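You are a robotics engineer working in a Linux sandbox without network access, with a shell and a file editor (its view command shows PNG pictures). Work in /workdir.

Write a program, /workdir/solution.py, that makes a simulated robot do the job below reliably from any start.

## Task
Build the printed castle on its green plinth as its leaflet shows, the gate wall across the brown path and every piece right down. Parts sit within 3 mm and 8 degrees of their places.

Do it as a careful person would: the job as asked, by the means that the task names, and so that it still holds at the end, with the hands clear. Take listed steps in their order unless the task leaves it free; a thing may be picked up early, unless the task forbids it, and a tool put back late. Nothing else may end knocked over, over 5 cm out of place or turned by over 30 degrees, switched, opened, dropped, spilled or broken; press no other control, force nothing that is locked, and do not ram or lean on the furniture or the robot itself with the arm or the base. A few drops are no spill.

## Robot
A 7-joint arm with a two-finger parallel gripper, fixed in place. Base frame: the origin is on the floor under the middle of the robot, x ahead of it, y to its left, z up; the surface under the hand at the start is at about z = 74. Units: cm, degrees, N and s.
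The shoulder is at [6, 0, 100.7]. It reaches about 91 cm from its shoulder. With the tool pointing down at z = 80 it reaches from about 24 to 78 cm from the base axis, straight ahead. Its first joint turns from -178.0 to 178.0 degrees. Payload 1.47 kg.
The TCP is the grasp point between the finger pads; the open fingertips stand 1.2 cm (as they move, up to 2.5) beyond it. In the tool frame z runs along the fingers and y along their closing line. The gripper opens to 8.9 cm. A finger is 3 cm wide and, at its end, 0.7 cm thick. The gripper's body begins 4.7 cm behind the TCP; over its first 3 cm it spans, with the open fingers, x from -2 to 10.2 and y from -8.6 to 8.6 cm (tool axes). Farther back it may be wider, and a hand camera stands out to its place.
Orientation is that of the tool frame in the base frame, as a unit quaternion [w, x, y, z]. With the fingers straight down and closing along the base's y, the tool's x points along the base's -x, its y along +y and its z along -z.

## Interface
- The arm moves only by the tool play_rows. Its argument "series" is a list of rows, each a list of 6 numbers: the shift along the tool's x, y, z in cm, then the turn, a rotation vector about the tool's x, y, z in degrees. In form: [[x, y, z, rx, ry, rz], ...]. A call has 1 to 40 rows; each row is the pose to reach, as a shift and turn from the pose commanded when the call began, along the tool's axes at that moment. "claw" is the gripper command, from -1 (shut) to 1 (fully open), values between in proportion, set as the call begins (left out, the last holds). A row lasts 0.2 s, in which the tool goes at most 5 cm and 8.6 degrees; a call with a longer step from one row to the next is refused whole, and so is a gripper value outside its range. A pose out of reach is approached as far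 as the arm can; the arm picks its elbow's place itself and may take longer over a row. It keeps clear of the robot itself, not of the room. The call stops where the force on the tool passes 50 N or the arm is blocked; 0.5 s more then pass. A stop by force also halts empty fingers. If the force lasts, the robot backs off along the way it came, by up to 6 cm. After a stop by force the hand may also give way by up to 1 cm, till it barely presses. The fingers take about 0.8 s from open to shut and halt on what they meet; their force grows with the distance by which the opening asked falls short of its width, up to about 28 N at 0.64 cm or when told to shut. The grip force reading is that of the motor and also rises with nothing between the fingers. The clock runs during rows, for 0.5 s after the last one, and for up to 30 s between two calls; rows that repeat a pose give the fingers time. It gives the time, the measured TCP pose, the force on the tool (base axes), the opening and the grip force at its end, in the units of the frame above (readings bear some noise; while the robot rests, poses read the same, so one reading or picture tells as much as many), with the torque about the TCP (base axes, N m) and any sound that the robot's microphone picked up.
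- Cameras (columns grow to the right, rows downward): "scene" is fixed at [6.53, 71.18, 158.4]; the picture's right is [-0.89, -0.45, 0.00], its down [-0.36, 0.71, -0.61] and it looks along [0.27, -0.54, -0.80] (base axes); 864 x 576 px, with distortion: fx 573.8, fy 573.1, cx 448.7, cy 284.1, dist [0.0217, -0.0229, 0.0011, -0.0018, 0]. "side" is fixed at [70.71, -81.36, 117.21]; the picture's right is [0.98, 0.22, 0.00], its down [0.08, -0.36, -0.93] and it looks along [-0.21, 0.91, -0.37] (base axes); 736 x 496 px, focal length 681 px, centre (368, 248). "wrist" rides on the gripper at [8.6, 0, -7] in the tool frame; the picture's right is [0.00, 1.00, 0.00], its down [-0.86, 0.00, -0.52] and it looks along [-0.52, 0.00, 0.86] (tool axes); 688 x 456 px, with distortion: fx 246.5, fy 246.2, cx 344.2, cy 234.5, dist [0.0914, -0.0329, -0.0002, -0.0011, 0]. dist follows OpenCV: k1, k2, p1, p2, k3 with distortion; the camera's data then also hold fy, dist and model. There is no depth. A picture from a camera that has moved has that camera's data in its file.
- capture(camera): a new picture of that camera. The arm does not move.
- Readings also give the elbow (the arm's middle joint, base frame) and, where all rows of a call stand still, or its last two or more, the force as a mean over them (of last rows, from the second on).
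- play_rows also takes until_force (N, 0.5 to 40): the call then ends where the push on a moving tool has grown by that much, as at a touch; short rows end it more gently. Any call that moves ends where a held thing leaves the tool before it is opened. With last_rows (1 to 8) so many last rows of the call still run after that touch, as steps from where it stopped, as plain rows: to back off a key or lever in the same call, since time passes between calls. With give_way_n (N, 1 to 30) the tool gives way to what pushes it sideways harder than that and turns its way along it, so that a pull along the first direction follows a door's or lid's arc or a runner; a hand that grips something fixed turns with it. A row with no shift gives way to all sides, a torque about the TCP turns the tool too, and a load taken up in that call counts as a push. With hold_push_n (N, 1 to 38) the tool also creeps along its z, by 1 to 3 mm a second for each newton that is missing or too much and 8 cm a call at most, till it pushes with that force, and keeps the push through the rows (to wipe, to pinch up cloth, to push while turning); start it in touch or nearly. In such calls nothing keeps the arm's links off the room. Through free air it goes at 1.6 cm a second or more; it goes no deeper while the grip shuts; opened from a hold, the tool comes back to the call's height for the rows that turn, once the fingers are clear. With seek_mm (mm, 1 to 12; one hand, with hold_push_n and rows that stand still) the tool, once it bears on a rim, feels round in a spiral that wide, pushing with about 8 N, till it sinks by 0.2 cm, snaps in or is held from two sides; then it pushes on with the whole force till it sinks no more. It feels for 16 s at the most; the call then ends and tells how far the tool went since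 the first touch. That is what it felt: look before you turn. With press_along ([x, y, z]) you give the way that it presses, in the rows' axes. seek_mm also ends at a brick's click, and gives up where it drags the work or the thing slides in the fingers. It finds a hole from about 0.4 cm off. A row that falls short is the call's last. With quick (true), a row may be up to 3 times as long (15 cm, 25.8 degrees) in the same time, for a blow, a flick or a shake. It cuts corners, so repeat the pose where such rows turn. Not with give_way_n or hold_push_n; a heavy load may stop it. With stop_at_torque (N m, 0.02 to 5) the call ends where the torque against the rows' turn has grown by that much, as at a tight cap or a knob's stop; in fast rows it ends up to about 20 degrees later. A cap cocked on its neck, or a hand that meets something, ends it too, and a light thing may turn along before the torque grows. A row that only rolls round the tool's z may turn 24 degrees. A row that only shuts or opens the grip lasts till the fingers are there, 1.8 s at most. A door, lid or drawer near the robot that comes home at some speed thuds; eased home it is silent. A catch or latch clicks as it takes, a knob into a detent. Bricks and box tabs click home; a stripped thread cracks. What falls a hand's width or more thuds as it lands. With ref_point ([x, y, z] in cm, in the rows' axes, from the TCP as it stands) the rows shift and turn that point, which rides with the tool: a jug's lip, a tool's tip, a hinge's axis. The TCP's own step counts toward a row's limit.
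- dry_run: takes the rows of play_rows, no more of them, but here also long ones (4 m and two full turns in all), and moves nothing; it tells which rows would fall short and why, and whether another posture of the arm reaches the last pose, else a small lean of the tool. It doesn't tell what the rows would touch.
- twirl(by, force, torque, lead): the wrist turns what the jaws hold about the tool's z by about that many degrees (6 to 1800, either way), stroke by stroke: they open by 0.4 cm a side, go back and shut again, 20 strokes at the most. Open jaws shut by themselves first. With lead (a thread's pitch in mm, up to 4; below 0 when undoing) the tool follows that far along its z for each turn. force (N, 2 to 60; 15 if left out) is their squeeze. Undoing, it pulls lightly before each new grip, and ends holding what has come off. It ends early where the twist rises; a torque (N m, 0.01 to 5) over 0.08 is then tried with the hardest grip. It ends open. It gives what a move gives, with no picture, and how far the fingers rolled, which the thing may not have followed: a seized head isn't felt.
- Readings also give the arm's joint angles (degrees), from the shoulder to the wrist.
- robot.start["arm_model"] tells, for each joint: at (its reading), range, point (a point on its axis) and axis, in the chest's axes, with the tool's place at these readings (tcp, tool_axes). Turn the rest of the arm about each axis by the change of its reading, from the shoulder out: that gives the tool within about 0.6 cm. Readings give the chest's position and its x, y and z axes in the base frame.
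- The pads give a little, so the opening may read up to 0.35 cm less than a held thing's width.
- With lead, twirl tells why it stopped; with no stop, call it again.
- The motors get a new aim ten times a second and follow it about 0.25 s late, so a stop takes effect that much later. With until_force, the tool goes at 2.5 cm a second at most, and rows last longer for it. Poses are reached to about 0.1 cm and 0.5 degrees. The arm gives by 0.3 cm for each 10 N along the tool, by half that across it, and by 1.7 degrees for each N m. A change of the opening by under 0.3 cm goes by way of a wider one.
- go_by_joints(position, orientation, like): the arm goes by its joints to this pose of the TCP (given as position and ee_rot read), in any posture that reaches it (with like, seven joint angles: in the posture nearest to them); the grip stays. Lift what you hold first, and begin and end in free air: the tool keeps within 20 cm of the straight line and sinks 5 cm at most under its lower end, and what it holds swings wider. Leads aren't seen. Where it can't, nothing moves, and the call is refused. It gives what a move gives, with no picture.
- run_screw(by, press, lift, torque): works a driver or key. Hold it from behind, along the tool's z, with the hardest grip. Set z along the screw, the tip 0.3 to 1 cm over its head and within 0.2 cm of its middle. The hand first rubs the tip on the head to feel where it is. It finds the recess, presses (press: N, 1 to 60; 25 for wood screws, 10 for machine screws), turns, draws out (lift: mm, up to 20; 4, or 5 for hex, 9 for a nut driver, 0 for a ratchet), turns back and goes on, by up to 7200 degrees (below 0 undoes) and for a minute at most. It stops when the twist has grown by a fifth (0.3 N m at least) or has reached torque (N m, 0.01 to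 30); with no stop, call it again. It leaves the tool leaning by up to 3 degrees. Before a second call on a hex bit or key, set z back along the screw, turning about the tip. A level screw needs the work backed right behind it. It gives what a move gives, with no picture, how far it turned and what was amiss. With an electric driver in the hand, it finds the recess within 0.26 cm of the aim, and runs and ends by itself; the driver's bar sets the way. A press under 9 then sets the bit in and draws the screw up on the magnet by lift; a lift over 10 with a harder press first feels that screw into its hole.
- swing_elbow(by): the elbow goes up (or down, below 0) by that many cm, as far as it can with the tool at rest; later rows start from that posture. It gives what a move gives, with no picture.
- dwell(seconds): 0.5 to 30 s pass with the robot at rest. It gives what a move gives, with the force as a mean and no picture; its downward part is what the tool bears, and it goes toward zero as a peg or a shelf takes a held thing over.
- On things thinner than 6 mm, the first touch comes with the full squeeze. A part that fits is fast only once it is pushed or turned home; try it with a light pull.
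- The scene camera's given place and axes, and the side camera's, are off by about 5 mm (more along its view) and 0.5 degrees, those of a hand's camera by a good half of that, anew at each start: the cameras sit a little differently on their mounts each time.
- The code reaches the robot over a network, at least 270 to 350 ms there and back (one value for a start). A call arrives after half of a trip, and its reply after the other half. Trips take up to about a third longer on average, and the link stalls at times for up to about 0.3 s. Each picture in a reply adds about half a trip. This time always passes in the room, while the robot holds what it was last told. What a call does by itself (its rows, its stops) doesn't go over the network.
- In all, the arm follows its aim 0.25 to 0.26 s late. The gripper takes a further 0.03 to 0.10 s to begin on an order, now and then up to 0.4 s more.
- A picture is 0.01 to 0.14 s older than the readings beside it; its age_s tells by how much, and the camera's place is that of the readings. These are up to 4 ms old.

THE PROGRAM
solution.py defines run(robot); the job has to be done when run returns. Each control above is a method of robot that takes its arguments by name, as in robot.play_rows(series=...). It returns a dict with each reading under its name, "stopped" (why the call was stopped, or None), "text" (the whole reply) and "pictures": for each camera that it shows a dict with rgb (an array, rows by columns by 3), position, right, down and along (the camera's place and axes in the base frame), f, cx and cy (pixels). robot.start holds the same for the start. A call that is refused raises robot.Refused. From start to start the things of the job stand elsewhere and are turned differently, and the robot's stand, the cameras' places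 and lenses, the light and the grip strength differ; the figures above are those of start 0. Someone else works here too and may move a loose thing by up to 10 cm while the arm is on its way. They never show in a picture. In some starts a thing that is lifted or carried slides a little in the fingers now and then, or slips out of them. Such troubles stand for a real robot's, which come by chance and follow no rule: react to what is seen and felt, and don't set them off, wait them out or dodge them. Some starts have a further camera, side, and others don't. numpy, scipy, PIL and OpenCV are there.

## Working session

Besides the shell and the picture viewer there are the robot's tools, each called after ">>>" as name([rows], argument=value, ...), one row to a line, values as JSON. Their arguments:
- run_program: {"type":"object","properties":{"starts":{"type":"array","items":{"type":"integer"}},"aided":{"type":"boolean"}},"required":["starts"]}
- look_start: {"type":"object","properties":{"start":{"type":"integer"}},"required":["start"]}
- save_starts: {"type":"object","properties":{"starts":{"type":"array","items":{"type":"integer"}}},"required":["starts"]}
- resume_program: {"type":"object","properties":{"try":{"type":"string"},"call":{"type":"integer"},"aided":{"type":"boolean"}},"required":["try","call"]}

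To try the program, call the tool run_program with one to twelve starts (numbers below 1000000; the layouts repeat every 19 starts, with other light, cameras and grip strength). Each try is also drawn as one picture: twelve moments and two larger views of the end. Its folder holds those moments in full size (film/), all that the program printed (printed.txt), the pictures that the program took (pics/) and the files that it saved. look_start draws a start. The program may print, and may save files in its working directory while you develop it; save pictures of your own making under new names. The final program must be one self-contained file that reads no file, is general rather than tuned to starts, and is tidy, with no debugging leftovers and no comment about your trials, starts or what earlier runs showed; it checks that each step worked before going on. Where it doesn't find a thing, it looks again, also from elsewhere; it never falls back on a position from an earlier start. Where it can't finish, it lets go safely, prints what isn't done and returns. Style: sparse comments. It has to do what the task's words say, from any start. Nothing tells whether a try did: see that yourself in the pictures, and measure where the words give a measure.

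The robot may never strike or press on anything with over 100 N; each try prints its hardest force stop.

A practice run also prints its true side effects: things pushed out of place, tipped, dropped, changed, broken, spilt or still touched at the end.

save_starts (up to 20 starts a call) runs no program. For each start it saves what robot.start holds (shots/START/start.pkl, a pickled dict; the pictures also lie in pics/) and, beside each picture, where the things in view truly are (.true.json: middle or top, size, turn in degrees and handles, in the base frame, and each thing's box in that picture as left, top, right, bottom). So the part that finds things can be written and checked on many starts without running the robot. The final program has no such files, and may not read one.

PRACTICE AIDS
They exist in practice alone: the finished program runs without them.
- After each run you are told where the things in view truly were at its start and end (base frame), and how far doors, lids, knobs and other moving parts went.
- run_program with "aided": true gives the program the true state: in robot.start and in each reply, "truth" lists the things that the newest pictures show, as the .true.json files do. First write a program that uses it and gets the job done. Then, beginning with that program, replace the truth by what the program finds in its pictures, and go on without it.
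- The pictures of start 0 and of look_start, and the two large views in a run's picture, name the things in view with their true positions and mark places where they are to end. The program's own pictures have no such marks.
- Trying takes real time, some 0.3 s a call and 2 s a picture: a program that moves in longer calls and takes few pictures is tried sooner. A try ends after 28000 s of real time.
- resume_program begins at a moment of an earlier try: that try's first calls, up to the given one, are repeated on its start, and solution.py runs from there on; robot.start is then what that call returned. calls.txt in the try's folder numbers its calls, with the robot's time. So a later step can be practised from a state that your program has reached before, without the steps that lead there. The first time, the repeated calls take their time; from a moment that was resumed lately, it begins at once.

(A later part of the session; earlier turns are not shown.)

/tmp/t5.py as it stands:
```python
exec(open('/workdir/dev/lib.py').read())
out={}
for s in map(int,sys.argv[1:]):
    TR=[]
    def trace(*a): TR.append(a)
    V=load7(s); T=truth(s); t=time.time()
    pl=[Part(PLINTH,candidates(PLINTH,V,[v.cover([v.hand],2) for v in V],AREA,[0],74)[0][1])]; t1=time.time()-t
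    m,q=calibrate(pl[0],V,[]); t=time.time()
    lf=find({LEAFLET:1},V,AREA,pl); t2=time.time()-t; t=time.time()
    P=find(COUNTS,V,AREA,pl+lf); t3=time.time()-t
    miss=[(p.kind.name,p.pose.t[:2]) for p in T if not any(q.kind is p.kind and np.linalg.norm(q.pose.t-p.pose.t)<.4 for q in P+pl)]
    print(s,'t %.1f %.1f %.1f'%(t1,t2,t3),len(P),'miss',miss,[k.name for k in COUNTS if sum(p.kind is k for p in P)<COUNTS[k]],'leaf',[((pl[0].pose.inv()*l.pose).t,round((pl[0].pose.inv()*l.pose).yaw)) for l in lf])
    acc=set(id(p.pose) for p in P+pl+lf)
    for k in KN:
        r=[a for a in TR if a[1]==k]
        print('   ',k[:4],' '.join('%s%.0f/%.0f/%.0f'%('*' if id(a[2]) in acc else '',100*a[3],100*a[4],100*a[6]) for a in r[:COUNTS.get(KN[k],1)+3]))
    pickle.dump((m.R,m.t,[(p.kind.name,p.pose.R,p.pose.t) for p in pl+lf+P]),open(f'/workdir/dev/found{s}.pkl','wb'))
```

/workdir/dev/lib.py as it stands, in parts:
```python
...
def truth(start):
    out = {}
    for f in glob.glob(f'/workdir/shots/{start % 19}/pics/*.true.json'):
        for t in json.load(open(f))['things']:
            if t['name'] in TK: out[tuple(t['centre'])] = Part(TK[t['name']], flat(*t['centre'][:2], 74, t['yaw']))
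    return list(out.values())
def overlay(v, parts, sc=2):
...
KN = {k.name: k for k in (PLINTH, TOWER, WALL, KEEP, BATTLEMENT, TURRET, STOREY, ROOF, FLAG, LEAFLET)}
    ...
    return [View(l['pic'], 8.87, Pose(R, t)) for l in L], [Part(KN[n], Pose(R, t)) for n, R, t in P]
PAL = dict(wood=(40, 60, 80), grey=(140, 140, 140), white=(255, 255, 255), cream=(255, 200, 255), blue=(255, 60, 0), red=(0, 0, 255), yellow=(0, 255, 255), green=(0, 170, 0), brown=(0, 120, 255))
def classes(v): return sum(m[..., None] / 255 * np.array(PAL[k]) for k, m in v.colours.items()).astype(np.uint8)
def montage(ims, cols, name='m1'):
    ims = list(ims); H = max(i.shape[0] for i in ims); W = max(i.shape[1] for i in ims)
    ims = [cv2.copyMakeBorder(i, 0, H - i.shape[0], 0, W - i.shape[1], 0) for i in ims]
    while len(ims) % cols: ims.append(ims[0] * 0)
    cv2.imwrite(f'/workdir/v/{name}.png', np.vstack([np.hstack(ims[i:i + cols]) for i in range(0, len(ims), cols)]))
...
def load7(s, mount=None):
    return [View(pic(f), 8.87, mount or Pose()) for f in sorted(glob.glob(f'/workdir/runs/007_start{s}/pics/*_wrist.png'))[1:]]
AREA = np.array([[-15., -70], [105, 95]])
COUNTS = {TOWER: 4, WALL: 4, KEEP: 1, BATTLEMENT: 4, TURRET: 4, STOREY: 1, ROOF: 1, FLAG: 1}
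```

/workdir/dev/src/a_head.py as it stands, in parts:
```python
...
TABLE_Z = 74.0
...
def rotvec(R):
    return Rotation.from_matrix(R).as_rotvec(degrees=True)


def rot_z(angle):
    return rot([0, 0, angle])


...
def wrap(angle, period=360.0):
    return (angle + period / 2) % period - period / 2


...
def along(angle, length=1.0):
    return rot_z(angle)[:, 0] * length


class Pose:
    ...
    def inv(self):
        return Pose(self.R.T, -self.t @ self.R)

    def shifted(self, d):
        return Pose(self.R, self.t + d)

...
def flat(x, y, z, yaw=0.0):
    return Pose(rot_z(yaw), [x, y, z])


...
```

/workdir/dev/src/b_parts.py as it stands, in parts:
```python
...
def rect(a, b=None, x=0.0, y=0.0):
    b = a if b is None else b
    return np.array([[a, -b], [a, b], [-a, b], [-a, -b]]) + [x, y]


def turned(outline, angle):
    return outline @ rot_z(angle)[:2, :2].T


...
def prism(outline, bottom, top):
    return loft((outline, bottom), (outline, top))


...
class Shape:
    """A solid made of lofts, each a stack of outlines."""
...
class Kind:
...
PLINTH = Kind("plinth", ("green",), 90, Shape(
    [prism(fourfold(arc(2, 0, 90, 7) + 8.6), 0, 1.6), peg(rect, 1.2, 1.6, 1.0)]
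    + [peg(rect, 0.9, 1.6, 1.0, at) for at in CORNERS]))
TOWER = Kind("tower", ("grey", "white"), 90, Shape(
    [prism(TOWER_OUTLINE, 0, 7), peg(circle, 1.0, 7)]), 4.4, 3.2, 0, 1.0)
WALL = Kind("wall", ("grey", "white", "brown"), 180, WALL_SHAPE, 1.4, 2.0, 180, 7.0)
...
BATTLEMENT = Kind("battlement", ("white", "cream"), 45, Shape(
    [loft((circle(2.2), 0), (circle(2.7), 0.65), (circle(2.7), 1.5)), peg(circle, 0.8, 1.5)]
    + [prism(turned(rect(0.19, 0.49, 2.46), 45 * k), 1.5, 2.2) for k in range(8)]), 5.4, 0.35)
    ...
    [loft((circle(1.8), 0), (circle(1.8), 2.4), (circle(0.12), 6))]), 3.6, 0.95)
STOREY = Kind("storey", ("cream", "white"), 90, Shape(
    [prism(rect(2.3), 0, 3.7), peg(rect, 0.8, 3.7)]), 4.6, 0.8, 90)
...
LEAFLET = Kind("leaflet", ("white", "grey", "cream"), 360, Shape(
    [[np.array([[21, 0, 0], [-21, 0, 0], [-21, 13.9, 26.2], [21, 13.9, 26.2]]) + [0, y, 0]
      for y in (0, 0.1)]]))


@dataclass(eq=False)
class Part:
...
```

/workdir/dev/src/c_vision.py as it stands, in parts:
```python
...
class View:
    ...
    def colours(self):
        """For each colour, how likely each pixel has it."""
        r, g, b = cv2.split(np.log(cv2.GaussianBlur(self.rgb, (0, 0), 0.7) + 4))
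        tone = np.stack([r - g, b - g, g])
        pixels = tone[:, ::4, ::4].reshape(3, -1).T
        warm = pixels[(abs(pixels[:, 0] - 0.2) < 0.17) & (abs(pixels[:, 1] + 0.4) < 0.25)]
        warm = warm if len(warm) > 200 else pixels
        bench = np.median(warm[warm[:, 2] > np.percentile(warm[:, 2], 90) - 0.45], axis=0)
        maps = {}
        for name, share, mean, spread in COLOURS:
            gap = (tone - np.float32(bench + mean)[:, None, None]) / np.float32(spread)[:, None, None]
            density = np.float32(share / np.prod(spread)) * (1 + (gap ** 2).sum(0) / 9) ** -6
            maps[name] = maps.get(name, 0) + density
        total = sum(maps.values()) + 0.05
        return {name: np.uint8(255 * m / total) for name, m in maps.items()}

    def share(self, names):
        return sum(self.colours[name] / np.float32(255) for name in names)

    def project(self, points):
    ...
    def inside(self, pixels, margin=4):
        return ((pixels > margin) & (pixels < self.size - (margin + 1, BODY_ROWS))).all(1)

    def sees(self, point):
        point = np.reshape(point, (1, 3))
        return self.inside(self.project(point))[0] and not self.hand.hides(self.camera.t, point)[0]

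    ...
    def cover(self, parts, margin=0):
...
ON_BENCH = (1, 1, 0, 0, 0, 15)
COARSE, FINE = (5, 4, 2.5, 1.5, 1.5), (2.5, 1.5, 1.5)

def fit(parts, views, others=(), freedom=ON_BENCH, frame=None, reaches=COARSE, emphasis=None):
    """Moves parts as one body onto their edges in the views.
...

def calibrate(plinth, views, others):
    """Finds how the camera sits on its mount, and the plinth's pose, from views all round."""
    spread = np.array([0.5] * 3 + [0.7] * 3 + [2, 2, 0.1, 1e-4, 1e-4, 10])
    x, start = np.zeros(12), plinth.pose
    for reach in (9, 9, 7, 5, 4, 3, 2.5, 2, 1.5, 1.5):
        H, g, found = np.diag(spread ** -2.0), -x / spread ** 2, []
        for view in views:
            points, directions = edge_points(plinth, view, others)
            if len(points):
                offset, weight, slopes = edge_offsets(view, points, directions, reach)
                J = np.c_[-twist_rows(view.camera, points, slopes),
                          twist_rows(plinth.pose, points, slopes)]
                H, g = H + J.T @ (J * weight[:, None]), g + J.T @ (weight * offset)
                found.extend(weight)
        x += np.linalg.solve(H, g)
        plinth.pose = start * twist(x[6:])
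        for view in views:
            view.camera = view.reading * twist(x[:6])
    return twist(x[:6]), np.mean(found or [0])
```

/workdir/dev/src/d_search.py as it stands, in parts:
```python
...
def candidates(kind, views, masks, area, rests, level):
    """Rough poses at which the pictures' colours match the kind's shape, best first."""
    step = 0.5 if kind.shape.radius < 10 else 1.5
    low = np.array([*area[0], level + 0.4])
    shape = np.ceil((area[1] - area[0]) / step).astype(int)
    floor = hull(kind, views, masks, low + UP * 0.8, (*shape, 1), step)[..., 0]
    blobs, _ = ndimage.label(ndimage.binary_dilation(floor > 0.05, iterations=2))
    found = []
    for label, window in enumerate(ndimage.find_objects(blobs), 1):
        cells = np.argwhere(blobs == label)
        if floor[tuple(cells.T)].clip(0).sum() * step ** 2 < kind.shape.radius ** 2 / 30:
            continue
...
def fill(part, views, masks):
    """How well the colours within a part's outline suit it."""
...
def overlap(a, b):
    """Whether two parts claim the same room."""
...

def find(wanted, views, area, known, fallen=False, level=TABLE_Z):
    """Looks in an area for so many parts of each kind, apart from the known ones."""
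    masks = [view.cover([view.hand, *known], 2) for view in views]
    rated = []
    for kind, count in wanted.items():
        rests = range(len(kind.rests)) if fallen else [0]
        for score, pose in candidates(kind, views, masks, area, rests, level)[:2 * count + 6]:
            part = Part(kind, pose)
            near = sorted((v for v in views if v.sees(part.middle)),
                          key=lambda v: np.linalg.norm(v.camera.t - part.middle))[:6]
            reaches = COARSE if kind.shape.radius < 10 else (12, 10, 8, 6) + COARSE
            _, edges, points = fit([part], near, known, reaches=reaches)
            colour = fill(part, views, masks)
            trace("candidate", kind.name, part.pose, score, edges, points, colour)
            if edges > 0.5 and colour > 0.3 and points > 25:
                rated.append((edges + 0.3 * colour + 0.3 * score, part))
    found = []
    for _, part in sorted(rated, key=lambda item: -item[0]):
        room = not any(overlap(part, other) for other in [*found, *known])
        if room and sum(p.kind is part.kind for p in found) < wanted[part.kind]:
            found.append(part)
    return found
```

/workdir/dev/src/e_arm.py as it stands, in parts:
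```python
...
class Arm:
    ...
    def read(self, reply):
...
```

```bash
cd /workdir && cat > /tmp/t6.py <<'EOF'
exec(open('/workdir/dev/lib.py').read())
cal=pickle.load(open('/workdir/dev/cal.pkl','rb'))
for s in (0,3,4):
    V=load7(s); pl=[p for p in truth(s) if p.kind is PLINTH][0]
    c=candidates(PLINTH,V,[v.cover([v.hand],2) for v in V],AREA,[0],74)[0]; print(c[0],c[1].t-pl.pose.t,wrap(c[1].yaw-pl.pose.yaw,90))
    m,q=calibrate(pl,V,[]); print(m.t,rotvec(m.R),q,pl.pose.t, cal[s][1] if s in cal else '')
    r=[]
    for v in V:
        p=Part(PLINTH,pl.pose); mo,f,n=fit([p],[v]); r.append('%.2f/%.2f/%d'%(np.linalg.norm(p.pose.t-pl.pose.t),f,n))
    print(*r)
EOF
python3 /tmp/t6.py; grep -c swing runs/007_start*/trace.txt; sed -n 1,14p runs/007_start0/trace.txt | cut -c1-200
```

```text
0.8939513419911798 [-0.2 -0.2  0. ] -6.234755143072533
[-0.05 -0.34 -0.04] [ 0.29 -0.04  0.17] 0.7569208 [52.67 18.68 73.8 ] 
0.03/0.72/398 0.04/0.74/499 0.06/0.77/567 0.03/0.72/460 0.03/0.75/516 0.01/0.72/436 0.03/0.74/342 0.00/0.00/0 0.06/0.80/59 0.03/0.86/145 0.06/0.81/333 0.02/0.80/421 0.06/0.83/348 0.02/0.80/193 0.05/0.71/122 0.00/0.00/0 0.01/0.81/625 0.02/0.79/580 0.01/0.77/615
0.9470264096356317 [0.5 1.3 0. ] 3.0
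[ 0.25 -0.01  0.51] [-0.12 -0.04 -0.13] 0.7841185 [39.94  5.2  73.7 ] [0.24 0.17 0.27]
0.04/0.75/255 0.03/0.81/363 0.07/0.82/424 0.04/0.81/414 0.04/0.78/342 0.05/0.77/207 0.07/0.77/105 0.00/0.00/0 0.00/0.00/0 0.00/0.00/0 0.07/0.51/38 0.10/0.83/151 0.00/0.82/221 0.03/0.80/168 0.23/0.77/90 0.00/0.00/0 0.01/0.83/622 0.02/0.80/602 0.02/0.83/584
0.9309571789893357 [0.2 0.2 0. ] 0.22611899974870653
[-0.05  0.08 -0.22] [ 0.09  0.21 -0.2 ] 0.769194 [59.78 25.78 73.9 ] [-0.07  0.17 -0.37]
0.09/0.71/276 0.04/0.73/342 0.03/0.76/474 0.02/0.77/338 0.02/0.80/397 0.04/0.76/411 0.06/0.67/266 0.04/0.98/3 0.06/0.70/112 0.04/0.82/288 0.03/0.83/324 0.02/0.81/383 0.00/0.83/318 0.08/0.81/281 0.12/0.70/117 0.00/0.00/0 0.02/0.82/595 0.03/0.83/573 0.01/0.83/613
runs/007_start0/trace.txt:9
runs/007_start1/trace.txt:9
runs/007_start2/trace.txt:9
runs/007_start3/trace.txt:9
runs/007_start4/trace.txt:9
runs/007_start5/trace.txt:10
runs/007_start6/trace.txt:10
runs/007_start7/trace.txt:9
runs/007_start8/trace.txt:9
runs/007_start9/trace.txt:9
   1 play 3 [52.65, -8.78, 108.0] [0.02, -0.02, 0.06] {} t=1.3 F=[0.1, -0.2, -0.2] op=8.87 g=0 q=[-116, -44, 73, 96, 42, 97, 137] stop=None 
   4 jump [47.26, -7.78, 108.0] [-10.69, -11.57, 0.0, 110.76, -0.0, 80.8, -0.02] t=5.0 F=[0.2, -0.2, -0.1] op=8.87 g=0 q=[-12, -11, 1, 110, 0, 81, 0] stop=None 
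   7 play 9 [31.06, -29.88, 106.0] [-0.17, 0.06, -0.14] {} t=7.7 F=[0.1, 0.0, -0.3] op=8.87 g=0 q=[-31, -27, -16, 129, -8, 67, 7] stop=None 
   8 swing t=8.9 F=[0.3, -0.4, 0.1] op=8.87 g=0 q=[-31, -27, -16, 129, -8, 67, 7] stop=None ['out of reach, approached as far as the arm can: row 1']
  13 play 7 [41.34, -16.48, 106.0] [0.07, -0.12, 0.05] {} t=11.6 F=[-0.8, 0.3, 0.2] op=8.87 g=0 q=[-18, -25, -6, 128, -3, 67, 2] stop=None 
  17 play 7 [44.99, 0.0, 106.0] [-0.11, 0.09, -0.02] {} t=14.4 F=[0.8, -0.7, 0.7] op=8.87 g=0 q=[-6, -26, 5, 130, 2, 66, -2] stop=None 
  21 play 7 [41.34, 16.48, 106.0] [-0.02, 0.05, 0.11] {} t=17.1 F=[-0.2, 0.0, -0.5] op=8.87 g=0 q=[7, -26, 14, 128, 8, 68, -7] stop=None 
  26 play 7 [31.06, 29.88, 106.0] [-0.11, -0.19, -0.1] {} t=19.8 F=[-0.2, 1.2, 0.4] op=8.87 g=0 q=[20, -29, 24, 129, 13, 68, -12] stop=None 
  27 swing t=21.2 F=[-0.8, 0.7, 1.0] op=8.87 g=0 q=[33, -27, 14, 129, 7, 67, -6] stop=None ['out of reach, approached as far as the arm can: row 1']
  31 play 7 [16.08, 37.67, 106.0] [0.01, 0.07, 0.03] {} t=23.9 F=[0.8, -0.7, -0.2] op=8.87 g=0 q=[46, -28, 23, 128, 13, 68, -11] stop=None 
  33 swing t=25.3 F=[0.2, 0.4, 0.2] op=8.87 g=0 q=[68, -26, 6, 129, 3, 67, -3] stop=None ['out of reach, approached as far as the arm can: row 1']
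  36 play 7 [-0.78, 38.41, 106.0] [-0.07, 0.06, 0.03] {} t=28.0 F=[-0.2, 0.4, -0.1] op=8.87 g=0 q=[80, -27, 16, 129, 8, 67, -7] stop=None 
  37 swing t=29.1 F=[-0.6, -0.7, -0.6] op=8.87 g=0 q=[80, -27, 16, 129, 8, 67, -7] stop=None ['out of reach, approached as far as the arm can: row 1']
  41 play 7 [0.76, 59.77, 106.0] [0.01, 0.06, 0.05] {} t=31.9 F=[-0.3, 0.3, 0.3] op=8.87 g=0 q=[74, 2, 21, 111, -1, 36, 1] stop=None 
```

```bash
cd /workdir && python3 - <<'EOF'
p='/workdir/dev/src/c_vision.py'
s=open(p).read()
s=s.replace("spread = np.array([0.5] * 3 + [0.7] * 3 + [2, 2, 0.1, 1e-4, 1e-4, 10])","spread = np.array([0.6] * 6 + [2, 2, 1e-4, 1e-4, 1e-4, 10])")
s=s.replace("for reach in (9, 9, 7, 5, 4, 3, 2.5, 2, 1.5, 1.5):","for reach in WIDE + FINE:")
s=s.replace("COARSE, FINE = (5, 4, 2.5, 1.5, 1.5), (2.5, 1.5, 1.5)","FINE = (2.5, 1.5, 1.5)\nCOARSE = (5, 4) + FINE\nWIDE = (18, 14, 11, 9, 7, 6) + COARSE")
s=s.replace('''def calibrate(''','''def fit_turn(part, views, others, frame=None, freedom=ON_BENCH):
    """Fits a round part, whose outline doesn't tell how it is turned."""
    start, results = part.pose, []
    for angle in np.arange(0, part.kind.period, 11.25):
        part.pose = start * Pose(rot_z(angle))
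        results.append((fit([part], views, others, freedom, frame, (2, 1.5))[1], part.pose))
    part.pose = max(results, key=lambda result: result[0])[1]
    return fit([part], views, others, freedom, frame, FINE)


def calibrate(''')
open(p,'w').write(s)
p='/workdir/dev/src/d_search.py'
s=open(p).read()
s=s.replace("else 1.5\n","else 1.0\n")
s=s.replace('''            reaches = COARSE if kind.shape.radius < 10 else (12, 10, 8, 6) + COARSE
            _, edges, points = fit([part], near, known, reaches=reaches)
''','''            reaches = COARSE if kind.shape.radius < 10 else WIDE
            _, edges, points = fit([part], near, known, reaches=reaches)
            if kind in (TOWER, BATTLEMENT) and edges > 0.25:
                _, edges, points = fit_turn(part, near[:3], known)
''')
open(p,'w').write(s)
EOF
sed -i "s/m,q=calibrate(pl\[0\],V,\[\]);/fit(pl,V,reaches=WIDE); m,q=calibrate(pl[0],V,[]);/" /tmp/t5.py
cat >> dev/lib.py <<'EOF'
def found7(s):
    R, t, P = pickle.load(open(f'/workdir/dev/found{s}.pkl', 'rb'))
    return load7(s, Pose(R, t)), [Part(KN[n], Pose(R_, t_)) for n, R_, t_ in P]
def crop(v, im, point, r=50, sc=1):
    u, w = (v.project(np.reshape(point, (1, 3)))[0] * sc).astype(int); r = int(r * sc)
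    return cv2.copyMakeBorder(im, r, r, r, r, 0)[w:w + 2 * r, u:u + 2 * r]
EOF
python3 /tmp/t5.py 0 3 | sed 's/array//g'
cat > /tmp/t6.py <<'EOF'
exec(open('/workdir/dev/lib.py').read())
V,P=found7(0); c=np.array([78.03,-22.91,76]); ims=[];cl=[]
for v in V:
    if v.sees(c): ims.append(crop(v,overlay(v,[],3),c,40,3)); cl.append(crop(v,cv2.resize(classes(v),None,fx=3,fy=3),c,40,3))
n=len(ims); montage(ims+cl,n)
EOF
python3 /tmp/t6.py
```

```text
0 t 0.6 3.2 15.0 17 miss [('tower', ([57.8, 33.9])), ('tower', ([36.4, 10.1]))] ['tower', 'storey'] leaf []
    plin 
    towe *109/77/86 106/46/91 *101/73/82 96/41/85 75/18/90 66/18/85 66/12/91
    wall *101/74/93 *91/71/83 *88/76/81 *86/75/80 72/18/72 71/19/77 67/39/75
    keep *87/79/93 73/21/67 66/16/59 64/21/61
    batt *73/74/70 *72/71/70 *71/70/69 *68/66/69 63/12/85 58/9/74 56/9/77
    turr *112/91/79 *106/90/69 *106/92/71 *102/91/72 39/19/39 36/24/33 35/14/38
    stor 68/23/77 64/24/53 63/21/51 62/13/61
    roof *95/74/75
    flag *69/76/77
    leaf 57/20/93 50/22/61 48/16/87 47/18/78
3 t 0.5 3.8 14.2 17 miss [('wall', ([ 33.4, -16.6])), ('wall', ([ 40.4, -14.4]))] ['wall', 'storey'] leaf []
    plin 
    towe *91/73/80 *87/64/84 *80/80/74 77/15/87 *69/85/66 62/32/84 60/19/73
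    wall *86/78/87 *77/77/79 75/36/73 69/46/67 63/22/46 61/16/86 61/37/69
    keep *98/72/90 67/27/80 62/15/34 59/18/83
    batt *81/72/68 *71/74/72 *63/74/66 *60/72/62 56/11/76 54/27/62 54/25/73
    turr *110/91/78 *104/94/70 *104/91/72 *103/92/70 36/14/42 34/8/38 32/17/33
    stor 67/25/51 64/22/54 63/18/78 60/17/73
    roof *100/76/82 32/18/48
    flag *64/77/79
    leaf 57/21/74 46/36/81 45/17/83 41/23/69
```

View /workdir/v/m1.png

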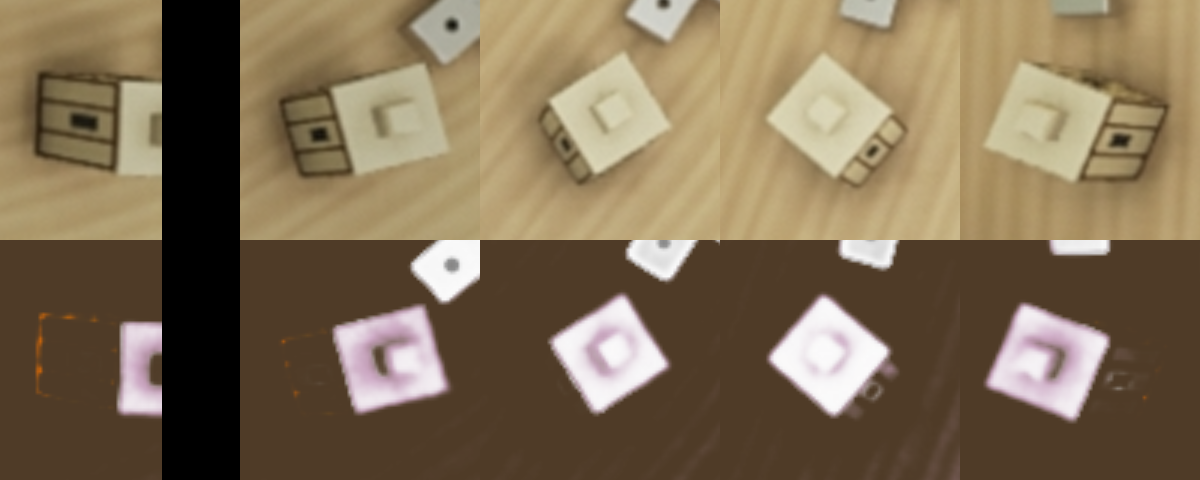

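```bash
cd /workdir && python3 - <<'EOF'
p='/workdir/dev/src/c_vision.py'
s=open(p).read()
s=s.replace('''        total = sum(maps.values()) + 0.05
''','''        total = sum(maps.values()) + 0.05
        panel = cv2.morphologyEx(g, cv2.MORPH_CLOSE, np.ones((7, 7)))
        beams = np.float32((panel - g > 0.3) & (panel > bench[2] - 0.6))
        maps["timber"] = maps["wood"] * cv2.morphologyEx(beams, cv2.MORPH_CLOSE, np.ones((15, 15)))
        maps["wood"] = maps["wood"] - maps["timber"]
''')
open(p,'w').write(s)
p='/workdir/dev/src/b_parts.py'
s=open(p).read()
s=s.replace('("cream", "white"), 90','("cream", "white", "timber"), 90')
open(p,'w').write(s)
EOF
sed -i "s/PAL = dict(/PAL = dict(timber=(200, 0, 200), /" dev/lib.py
cat > /tmp/t6.py <<'EOF'
exec(open('/workdir/dev/lib.py').read())
ims=[]
for s in (0,3):
    V,P=found7(s); T=truth(s); masks=[v.cover([v.hand,P[0]],2) for v in V]
    for k in (TOWER,WALL):
        for sc,pose in candidates(k,V,masks,AREA,[0],74)[:5]:
            t=min((t for t in T if t.kind is k),key=lambda t:np.linalg.norm(t.pose.t-pose.t))
            p=Part(k,pose); near=sorted((v for v in V if v.sees(p.middle)),key=lambda v:np.linalg.norm(v.camera.t-p.middle))[:6]
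            _,e,n=fit([p],near,P[:1]); _,e2,_=fit([Part(k,t.pose)],near,P[:1])
            print(s,k.name,'%.2f'%sc,(pose.t-t.pose.t)[:2],'%.0f'%wrap(pose.yaw-t.pose.yaw,k.period),'->',(p.pose.t-t.pose.t)[:2],'%.0f %.2f %.2f'%(wrap(p.pose.yaw-t.pose.yaw,k.period),e,e2))
    for sc,pose in candidates(LEAFLET,V,masks,AREA,[0],74)[:4]: print(sc,(P[0].pose.inv()*pose).t,(P[0].pose.inv()*pose).yaw)
EOF
python3 /tmp/t6.py
```

```text
0 tower 1.11 [-0.1  0. ] 28 -> [-0.07 -0.06] 25 0.52 0.80
0 tower 1.07 [-0.2 -0.3] -21 -> [-0.04 -0.07] -18 0.59 0.76
0 tower 1.06 [-0.3  0.1] -38 -> [-0.16  0.05] -39 0.32 0.72
0 tower 0.96 [-0.4 -0.1] 32 -> [-0.25 -0.09] 32 0.31 0.73
0 tower 0.75 [ 22.2 -27.9] -24 -> [ 22.12 -27.92] -28 0.18 0.75
0 wall 1.01 [0.1 0. ] -3 -> [ 0.03 -0.04] 0 0.74 0.74
0 wall 0.92 [-0.1  0.2] 3 -> [-0.01 -0.03] 0 0.71 0.73
0 wall 0.90 [ 0.1 -0.3] 0 -> [-0.01 -0.08] -0 0.76 0.76
0 wall 0.87 [-19.9   8.2] 5 -> [-19.85   8.63] 4 0.75 0.76
0 wall 0.72 [-57.9  69.5] 58 -> [-58.    69.48] 58 0.18 0.82
0.5804693140613307 [37.24 -4.27  0.  ] 100.74560570586605
0.5010444764791411 [23.8 -7.8  0. ] -68.09365919008748
0.4845015872403112 [30.88 -7.8   0.  ] -48.97758567968281
0.4656702971770649 [-45.48  30.4    0.  ] -118.27335215489967
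3 tower 0.98 [-0.2  0.3] -10 -> [-0.06  0.19] -10 0.44 0.74
3 tower 0.95 [-0.4  0. ] -31 -> [-0.09  0.01] -29 0.46 0.78
3 tower 0.93 [-0.1 -0.1] 31 -> [-0.09 -0.01] 29 0.52 0.75
3 tower 0.81 [-0.1  0.1] 11 -> [-0.06 -0.  ] 1 0.73 0.81
3 tower 0.77 [ 21.9 -13.6] 31 -> [ 21.96 -13.64] 30 0.15 0.78
3 wall 0.89 [ 0.  -0.1] 3 -> [0.02 0.03] 0 0.78 0.78
3 wall 0.82 [ -6.4 -10.4] 58 -> [ -6.31 -10.69] 59 0.77 0.76
3 wall 0.75 [  9.5 -53.1] 44 -> [  9.31 -53.01] 42 0.36 0.75
3 wall 0.72 [-0.4  0.4] -0 -> [-0.19  0.4 ] -0 0.46 0.75
3 wall 0.64 [-0.4  1.1] -3 -> [-0.39  0.92] -2 0.49 0.76
0.5698047282934903 [39.04  1.64  0.  ] 91.10752554751937
0.45972862923841634 [20.06  0.75  0.  ] -80.12124853723472
0.4513601521854127 [40.71  8.73  0.  ] 2.695685561897867
0.4191831446638485 [38.32 -4.4   0.  ] 98.27605311392112
```

```bash
cd /workdir && python3 - <<'EOF'
p='/workdir/dev/src/c_vision.py'
s=open(p).read()
a=s.index('def fit_turn'); b=s.index('def calibrate')
s=s[:a]+'''def fit_best(part, starts, views, others, reaches=(3.5, 2.5, 1.5), **limits):
    """Fits a part from several starting poses and keeps the best."""
    results = []
    for part.pose in starts:
        results.append((fit([part], views, others, reaches=reaches, **limits)[1], part.pose))
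    part.pose = max(results, key=lambda result: result[0])[1]
    return fit([part], views, others, reaches=FINE, **limits)


def turns(part):
    """Starting poses for a round part, whose outline doesn't tell how it is turned."""
    return [part.pose * Pose(rot_z(angle)) for angle in np.arange(0, part.kind.period, 15)]


def shifts(part, by):
    return [part.pose] + [part.pose.shifted(along(part.pose.yaw + a, by)) for a in range(0, 360, 60)]


'''+s[b:]
open(p,'w').write(s)
p='/workdir/dev/src/d_search.py'
s=open(p).read()
a=s.index('def find(')
s=s[:a]+'''def nearest_views(part, views, count):
    showing = [view for view in views if view.sees(part.middle)]
    return sorted(showing, key=lambda view: np.linalg.norm(view.camera.t - part.middle))[:count]


def find(wanted, views, area, known, fallen=False, level=TABLE_Z):
    """Looks in an area for so many parts of each kind, apart from the known ones."""
    found = []
    for least in (0.62, 0.52):
        masks = [view.cover([view.hand, *known, *found], 2) for view in views]
        rated = []
        for kind, count in wanted.items():
            count -= sum(part.kind is kind for part in found)
            rests = range(len(kind.rests)) if fallen else [0]
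            guesses = candidates(kind, views, masks, area, rests, level) if count else []
            for score, pose in guesses[:2 * count + 6]:
                part, others = Part(kind, pose), [*known, *found]
                near = nearest_views(part, views, 5)
                _, edges, points = fit([part], near, others)
                if kind in (TOWER, BATTLEMENT) and edges > 0.22:
                    _, edges, points = fit_best(part, turns(part), near[:3], others)
                if 0.3 < edges < 0.62 and score > 0.5:
                    _, edges, points = fit_best(part, shifts(part, 0.6), near[:3], others)
                colour = fill(part, views, masks)
                trace("candidate", kind.name, part.pose, score, edges, points, colour)
                if edges > least and colour > 0.35 and points > 25:
                    rated.append((edges + 0.3 * colour + 0.3 * score, part))
        for _, part in sorted(rated, key=lambda item: -item[0]):
            room = not any(overlap(part, other) for other in [*found, *known])
            if room and sum(p.kind is part.kind for p in found) < wanted[part.kind]:
                found.append(part)
    return found


def find_plinth(views, area):
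    masks = [view.cover([view.hand], 2) for view in views]
    for score, pose in candidates(PLINTH, views, masks, area, [0], TABLE_Z)[:1]:
        if score > 0.6:
            plinth = Part(PLINTH, pose)
            fit([plinth], views, reaches=WIDE)
            return plinth
    return None


def find_leaflets(views, area, known):
    """Leaning leaflets, found by their lower edges."""
    masks = [view.cover([view.hand, *known], 2) for view in views]
    rated = []
    for _, pose in candidates(LEAFLET_FOOT, views, masks, area, [0], TABLE_Z)[:10]:
        for side in (0, 180):
            leaflet = Part(LEAFLET, pose * flat(0, 0, 0, side) * flat(0, -2.5, 0))
            near = sorted(views, key=lambda view: np.linalg.norm(view.camera.t - leaflet.middle))[:6]
            _, edges, points = fit([leaflet], near, known, (3, 3, 0, 0, 0, 15), reaches=WIDE)
            trace("candidate", "leaflet", leaflet.pose, _ and 0, edges, points, fill(leaflet, views, masks))
            if edges > 0.5 and points > 100 and fill(leaflet, views, masks) > 0.6:
                rated.append((edges, leaflet))
    found = []
    for _, leaflet in sorted(rated, key=lambda item: -item[0]):
        if all(np.linalg.norm(leaflet.middle - other.middle) > 30 for other in found):
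            found.append(leaflet)
    return found


'''
open(p,'w').write(s)
p='/workdir/dev/src/b_parts.py'
s=open(p).read()
s=s.replace('''      for y in (0, 0.1)]]))
''','''      for y in (0, 0.1)]]))
LEAFLET_FOOT = Kind("leaflet", LEAFLET.colours, 180, Shape([prism(rect(21, 2.5), 0, 1)]))
''')
open(p,'w').write(s)
s=open('/tmp/t5.py').read()
import re
s=re.sub(r"pl=\[Part.*?\];","pl=[find_plinth(V,AREA)];",s.replace("[0][1])];","];"))
s=s.replace("fit(pl,V,reaches=WIDE); ","").replace("find({LEAFLET:1},V,AREA,pl)","find_leaflets(V,AREA,pl)")
s=s.replace("""    for k in KN:
        r=[a for a in TR if a[1]==k]
        print('   ',k[:4],' '.join('%s%.0f/%.0f/%.0f'%('*' if id(a[2]) in acc else '',100*a[3],100*a[4],100*a[6]) for a in r[:COUNTS.get(KN[k],1)+3]))""",
"""    o=[]
    for k in list(KN)[1:]:
        r=[a for a in TR if a[1]==k]; f=lambda a:'%.0f/%.0f/%.0f'%(100*a[3],100*a[4],100*a[6])
        good=[a for a in r if id(a[2]) in acc]; bad=[a for a in r if not any(np.linalg.norm(a[2].t-g[2].t)<1 for g in good)]
        o.append(k[:4]+' '+(f(min(good,key=lambda a:a[4])) if good else '-')+' > '+(f(max(bad,key=lambda a:a[4])) if bad else '-'))
    print('    ',' | '.join(o))""")
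open('/tmp/t5.py','w').write(s)
EOF
grep -n "pl=" /tmp/t5.py; (OMP_NUM_THREADS=1 python3 /tmp/t5.py 0 1 2 3 4 > /tmp/o1 & OMP_NUM_THREADS=1 python3 /tmp/t5.py 5 6 7 8 9 > /tmp/o2; wait); cat /tmp/o1 /tmp/o2 | sed 's/array//g'
```

```text
7:    pl=[find_plinth(V,AREA)]; t1=time.time()-t
0 t 1.4 2.0 15.8 20 miss [] [] leaf [(([23.08, -6.81,  0.  ]), -79), (([-38.04,  13.53,   0.  ]), 45)]
     towe 113/64/90 > 56/34/55 | wall 92/69/82 > 67/41/76 | keep 88/73/92 > 67/20/60 | batt 72/69/69 > 55/20/70 | turr 106/90/69 > 36/24/33 | stor 69/72/72 > 68/25/56 | roof 95/74/75 > - | flag 69/74/77 > - | leaf 0/50/77 > 0/78/31
1 t 1.1 1.9 17.8 19 miss [] ['storey'] leaf [(([23.7 , -8.68,  0.  ]), -93)]
     towe 103/70/85 > 54/22/91 | wall 92/59/78 > 64/41/55 | keep 96/74/85 > 63/26/81 | batt 53/67/44 > 54/25/43 | turr 112/88/72 > - | stor - > 59/28/52 | roof 93/68/76 > - | flag 68/70/65 > - | leaf 0/66/86 > 0/72/25
2 t 1.2 1.9 18.9 18 miss [('battlement', ([21.6, 24.1]))] ['battlement', 'storey'] leaf [(([-38.56,  13.23,   0.  ]), 44)]
     towe 98/72/73 > 57/25/79 | wall 104/65/89 > 63/42/71 | keep 102/80/94 > 65/26/53 | batt 57/68/56 > 55/20/73 | turr 92/77/51 > 39/24/40 | stor - > 52/26/49 | roof 99/72/82 > 31/19/44 | flag 71/78/79 > - | leaf 0/63/79 > 0/61/30
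3 t 0.9 1.9 16.6 19 miss [('wall', ([ 33.4, -16.6]))] ['wall'] leaf [(([-23.66,  -5.  ,   0.  ]), 93)]
     towe 98/73/80 > 61/32/84 | wall 89/76/87 > 64/51/55 | keep 97/69/90 > 66/27/80 | batt 84/72/68 > 54/28/63 | turr 104/90/72 > 30/21/34 | stor 54/74/68 > 63/29/52 | roof 100/77/82 > 32/18/48 | flag 66/75/79 > - | leaf 0/54/72 > 0/44/62
4 t 1.0 1.6 17.8 19 miss [('battlement', ([67.8, 43.2]))] ['battlement'] leaf []
     towe 109/77/90 > 59/38/54 | wall 77/72/91 > 62/55/68 | keep 97/84/91 > 69/27/59 | batt 78/65/61 > 72/51/67 | turr 114/95/83 > 26/29/32 | stor 63/55/71 > 70/37/49 | roof 101/80/81 > - | flag 71/76/78 > - | leaf - > 0/95/22
5 t 1.2 1.9 19.2 17 miss [('wall', ([ 50.4, -14.3])), ('wall', ([ 69.8, -16.8]))] ['wall', 'storey'] leaf [(([21.08, -0.69,  0.  ]), -85)]
     towe 104/79/88 > 53/31/70 | wall 92/63/90 > 99/50/90 | keep 104/76/91 > 68/26/54 | batt 83/63/68 > 49/26/71 | turr 111/94/79 > 31/28/40 | stor - > 69/34/54 | roof 99/80/85 > - | flag 87/71/83 > - | leaf 0/58/88 > 0/48/83
6 t 1.2 2.1 21.5 18 miss [('wall', ([38.8, -0.3]))] ['wall', 'storey'] leaf [(([21.81, -0.19,  0.  ]), -84), (([-39.28, -10.07,  -0.  ]), 90)]
     towe 98/65/90 > 53/31/48 | wall 102/66/88 > 105/51/86 | keep 99/72/94 > 75/21/70 | batt 73/59/66 > 58/21/75 | turr 107/86/72 > 29/20/32 | stor - > 58/25/71 | roof 101/77/78 > 27/22/45 | flag 84/64/79 > - | leaf 0/59/72 > 0/45/81
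7 t 1.2 1.8 16.8 14 miss [('battlement', ([29.6, 37.4])), ('battlement', ([41.8, 38.3])), ('battlement', ([54.9, 62.5])), ('wall', ([69.4, 11.4])), ('wall', ([77.8, 25.6]))] ['wall', 'battlement', 'storey'] leaf [(([22.88, -3.29,  0.  ]), -87)]
     towe 67/76/50 > 56/39/53 | wall 52/75/66 > 47/29/48 | keep 78/86/80 > 47/34/54 | batt 46/72/52 > 39/18/55 | turr 105/95/71 > 40/24/45 | stor - > 44/24/42 | roof 101/72/81 > 27/15/43 | flag 72/65/73 > - | leaf 0/67/80 > 0/48/72
8 t 1.1 1.9 15.5 20 miss [] [] leaf [(([17.06,  0.97,  0.  ]), -90)]
     towe 105/70/91 > 56/35/51 | wall 80/71/87 > 70/46/68 | keep 85/81/93 > 60/29/53 | batt 85/69/75 > 54/27/68 | turr 106/88/73 > 49/48/36 | stor 58/69/69 > 72/28/54 | roof 102/73/82 > - | flag 67/69/72 > - | leaf 0/52/89 > 0/63/40
9 t 1.0 1.8 16.9 19 miss [] ['wall'] leaf [(([24.66, -1.35,  0.  ]), -87)]
     towe 100/68/84 > 57/28/50 | wall 99/67/90 > 71/38/70 | keep 99/81/93 > 68/25/57 | batt 78/64/70 > 48/18/59 | turr 114/86/75 > 25/23/27 | stor 70/70/69 > 72/23/53 | roof 103/76/79 > - | flag 72/64/72 > - | leaf 0/70/60 > 0/72/28
```

```bash
cd /workdir && cat > /tmp/t6.py <<'EOF'
exec(open('/workdir/dev/lib.py').read())
ims=[];cl=[]
for s,i in ((5,13),(7,12),(0,12)):
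    V,P=found7(s); ims.append(overlay(V[i],P,1)[:412]); cl.append(classes(V[i])[:412])
montage(ims+cl,3)
EOF
python3 /tmp/t6.py
```

```text
(no output)
```

View /workdir/v/m1.png

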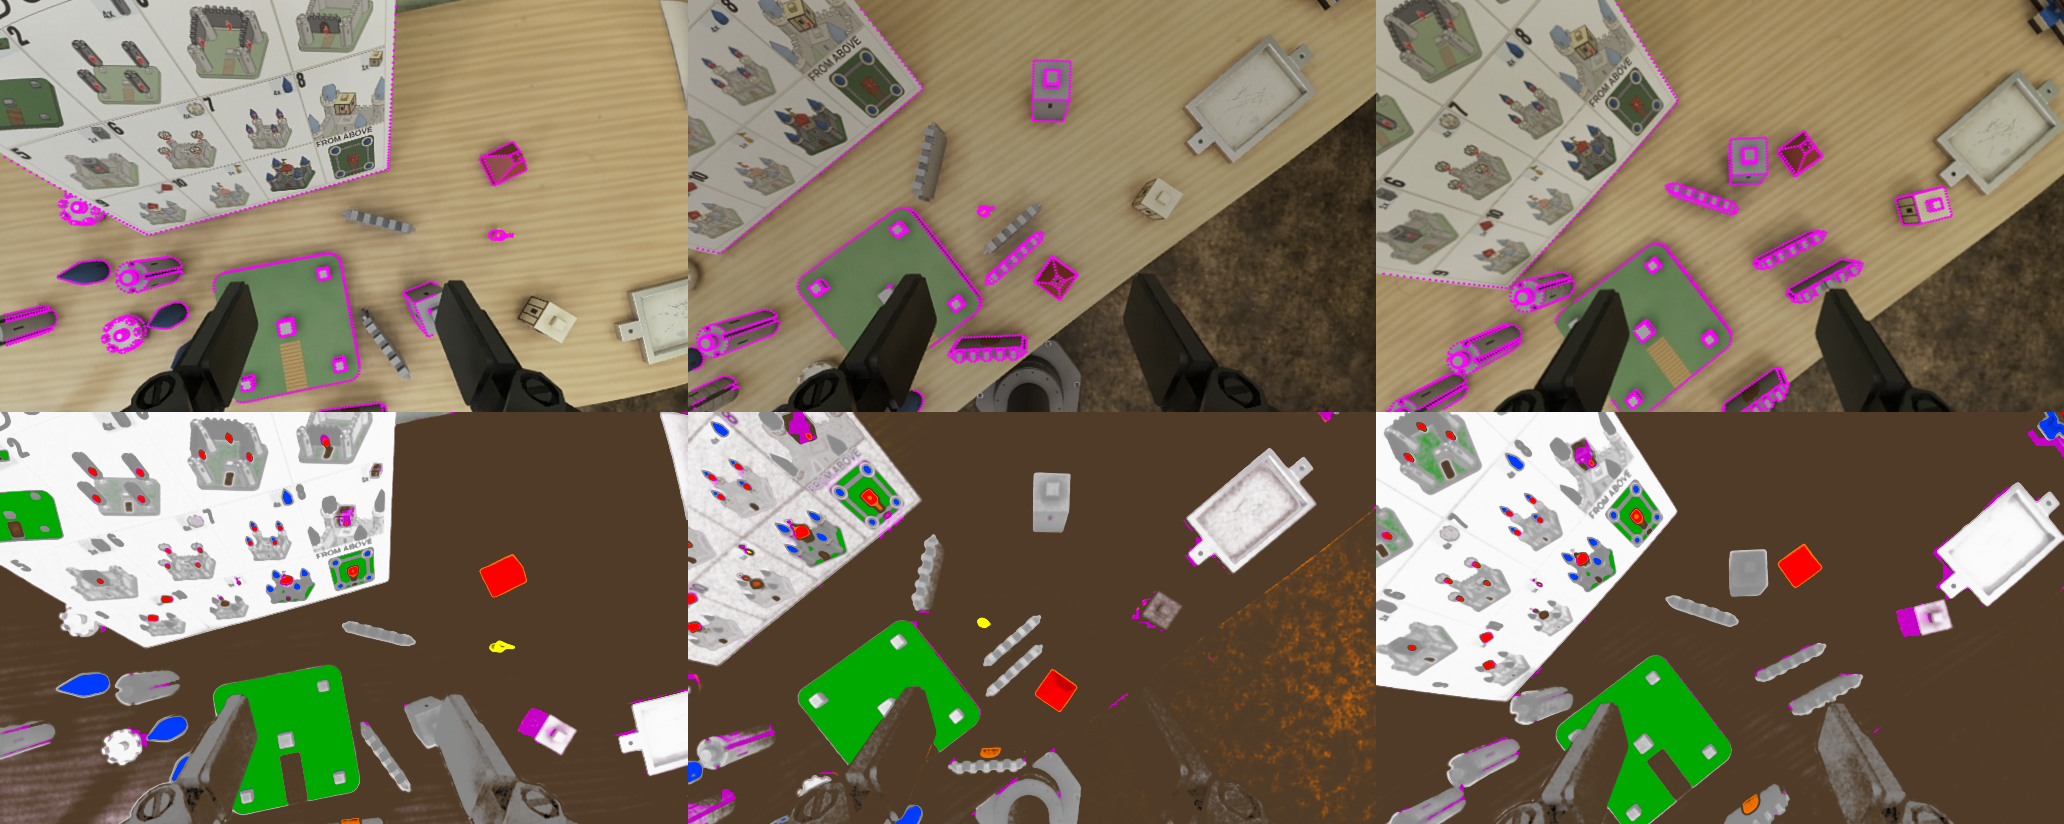

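```bash
cd /workdir && cat > /tmp/t3.py <<'EOF'
exec(open('/workdir/dev/lib.py').read())
def feat(v):
    l=np.log(cv2.blur(v.rgb,(3,3))+4); return np.dstack([l[...,0]-l[...,1],l[...,2]-l[...,1],l[...,1]])
for s in range(10):
    V,P=found7(s); pl=P[0]; P=truth(s)+[p for p in P if p.kind in (STOREY,ROOF,FLAG,KEEP)]; acc={}; row=[]
    for v in V:
        F=feat(v); g=np.array([[x,y,0] for x in np.arange(-14,14,.5) for y in np.arange(-40,40,.5)])
        uv=v.project(Pose(rot_z(truth(s)[0].pose.yaw+90),pl.pose.t)(g)); uv=uv[v.inside(uv)].astype(int)
        cov=v.cover(P+[v.hand],3); uv=uv[~cov[uv[:,1],uv[:,0]]]
        if len(uv)<300: continue
        w=F[uv[:,1],uv[:,0]]; ref=np.median(w,0); row.append(ref)
        for p in P:
            m=v.cover([p])&~v.cover([v.hand]+[q for q in P if q is not p and q.kind is not PLINTH],2); m[-44:]=0
            m=cv2.erode(m.astype(np.uint8),np.ones((3,3),np.uint8))>0
            acc.setdefault(p.kind.name,[]).append((F[m]-ref))
    print(s,np.median(row,0),*['%s%s'%(k[:3],np.round(100*np.median(np.vstack(acc[k]),0)).astype(int)) for k in ('plinth','tower','battlement','turret','storey','roof','flag') if k in acc])
EOF
python3 /tmp/t3.py
```

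```text
0 [ 0.14 -0.3   5.01] pli[-36  -9 -14] tow[-11  24 -34] bat[-11  21  13] tur[-34  52 -87] sto[-9 10 17] roo[ 57   3 -94] fla[  8 -82 -23]
1 [ 0.21 -0.38  4.84] pli[-39  -9 -16] tow[-11  25 -30] bat[-12  22  16] tur[-36  57 -70] roo[  54   11 -118] fla[  7 -83 -44]
2 [ 0.13 -0.27  5.15] pli[-34  -8 -12] tow[-10  23 -30] bat[-8 20  8] tur[-36  54 -68] roo[ 55   3 -86] fla[  6 -74 -11]
3 [ 0.16 -0.34  5.06] pli[-35 -11 -20] tow[-10  23 -37] bat[-10  20  10] tur[-32  53 -87] sto[-5  5  0] roo[ 58  -4 -97] fla[  5 -89  -9]
4 [ 0.19 -0.29  5.12] pli[-38  -9 -12] tow[-11  25 -27] bat[-11  20  12] tur[-38  56 -75] sto[-7  9 10] roo[ 54   5 -91] fla[  5 -80 -10]
5 [ 0.12 -0.27  5.07] pli[-36  -9 -15] tow[ -9  24 -35] bat[-11  20  12] tur[-36  56 -86] roo[ 56   2 -86] fla[  5 -82  -7]
6 [ 0.14 -0.25  5.04] pli[-39  -9 -16] tow[-13  24 -33] bat[-10  18  11] tur[-40  59 -75] roo[ 52   1 -99] fla[  6 -75 -12]
7 [ 0.11 -0.27  5.02] pli[-30 -10 -13] tow[ -4  18 -34] bat[-7 20 10] tur[-30  51 -83] roo[ 61  -3 -91] fla[  5 -89  -5]
8 [ 0.2  -0.32  4.62] pli[-42  -8 -15] tow[-13  25 -33] bat[-14  22  20] tur[-38  57 -88] sto[-7  6 12] roo[ 57   2 -96] fla[  7 -78  -7]
9 [ 0.18 -0.32  4.95] pli[-39  -9 -13] tow[-10  24 -24] bat[-12  21  14] tur[-38  55 -75] sto[-6  8  5] roo[ 53   2 -92] fla[  5 -76  -8]
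```

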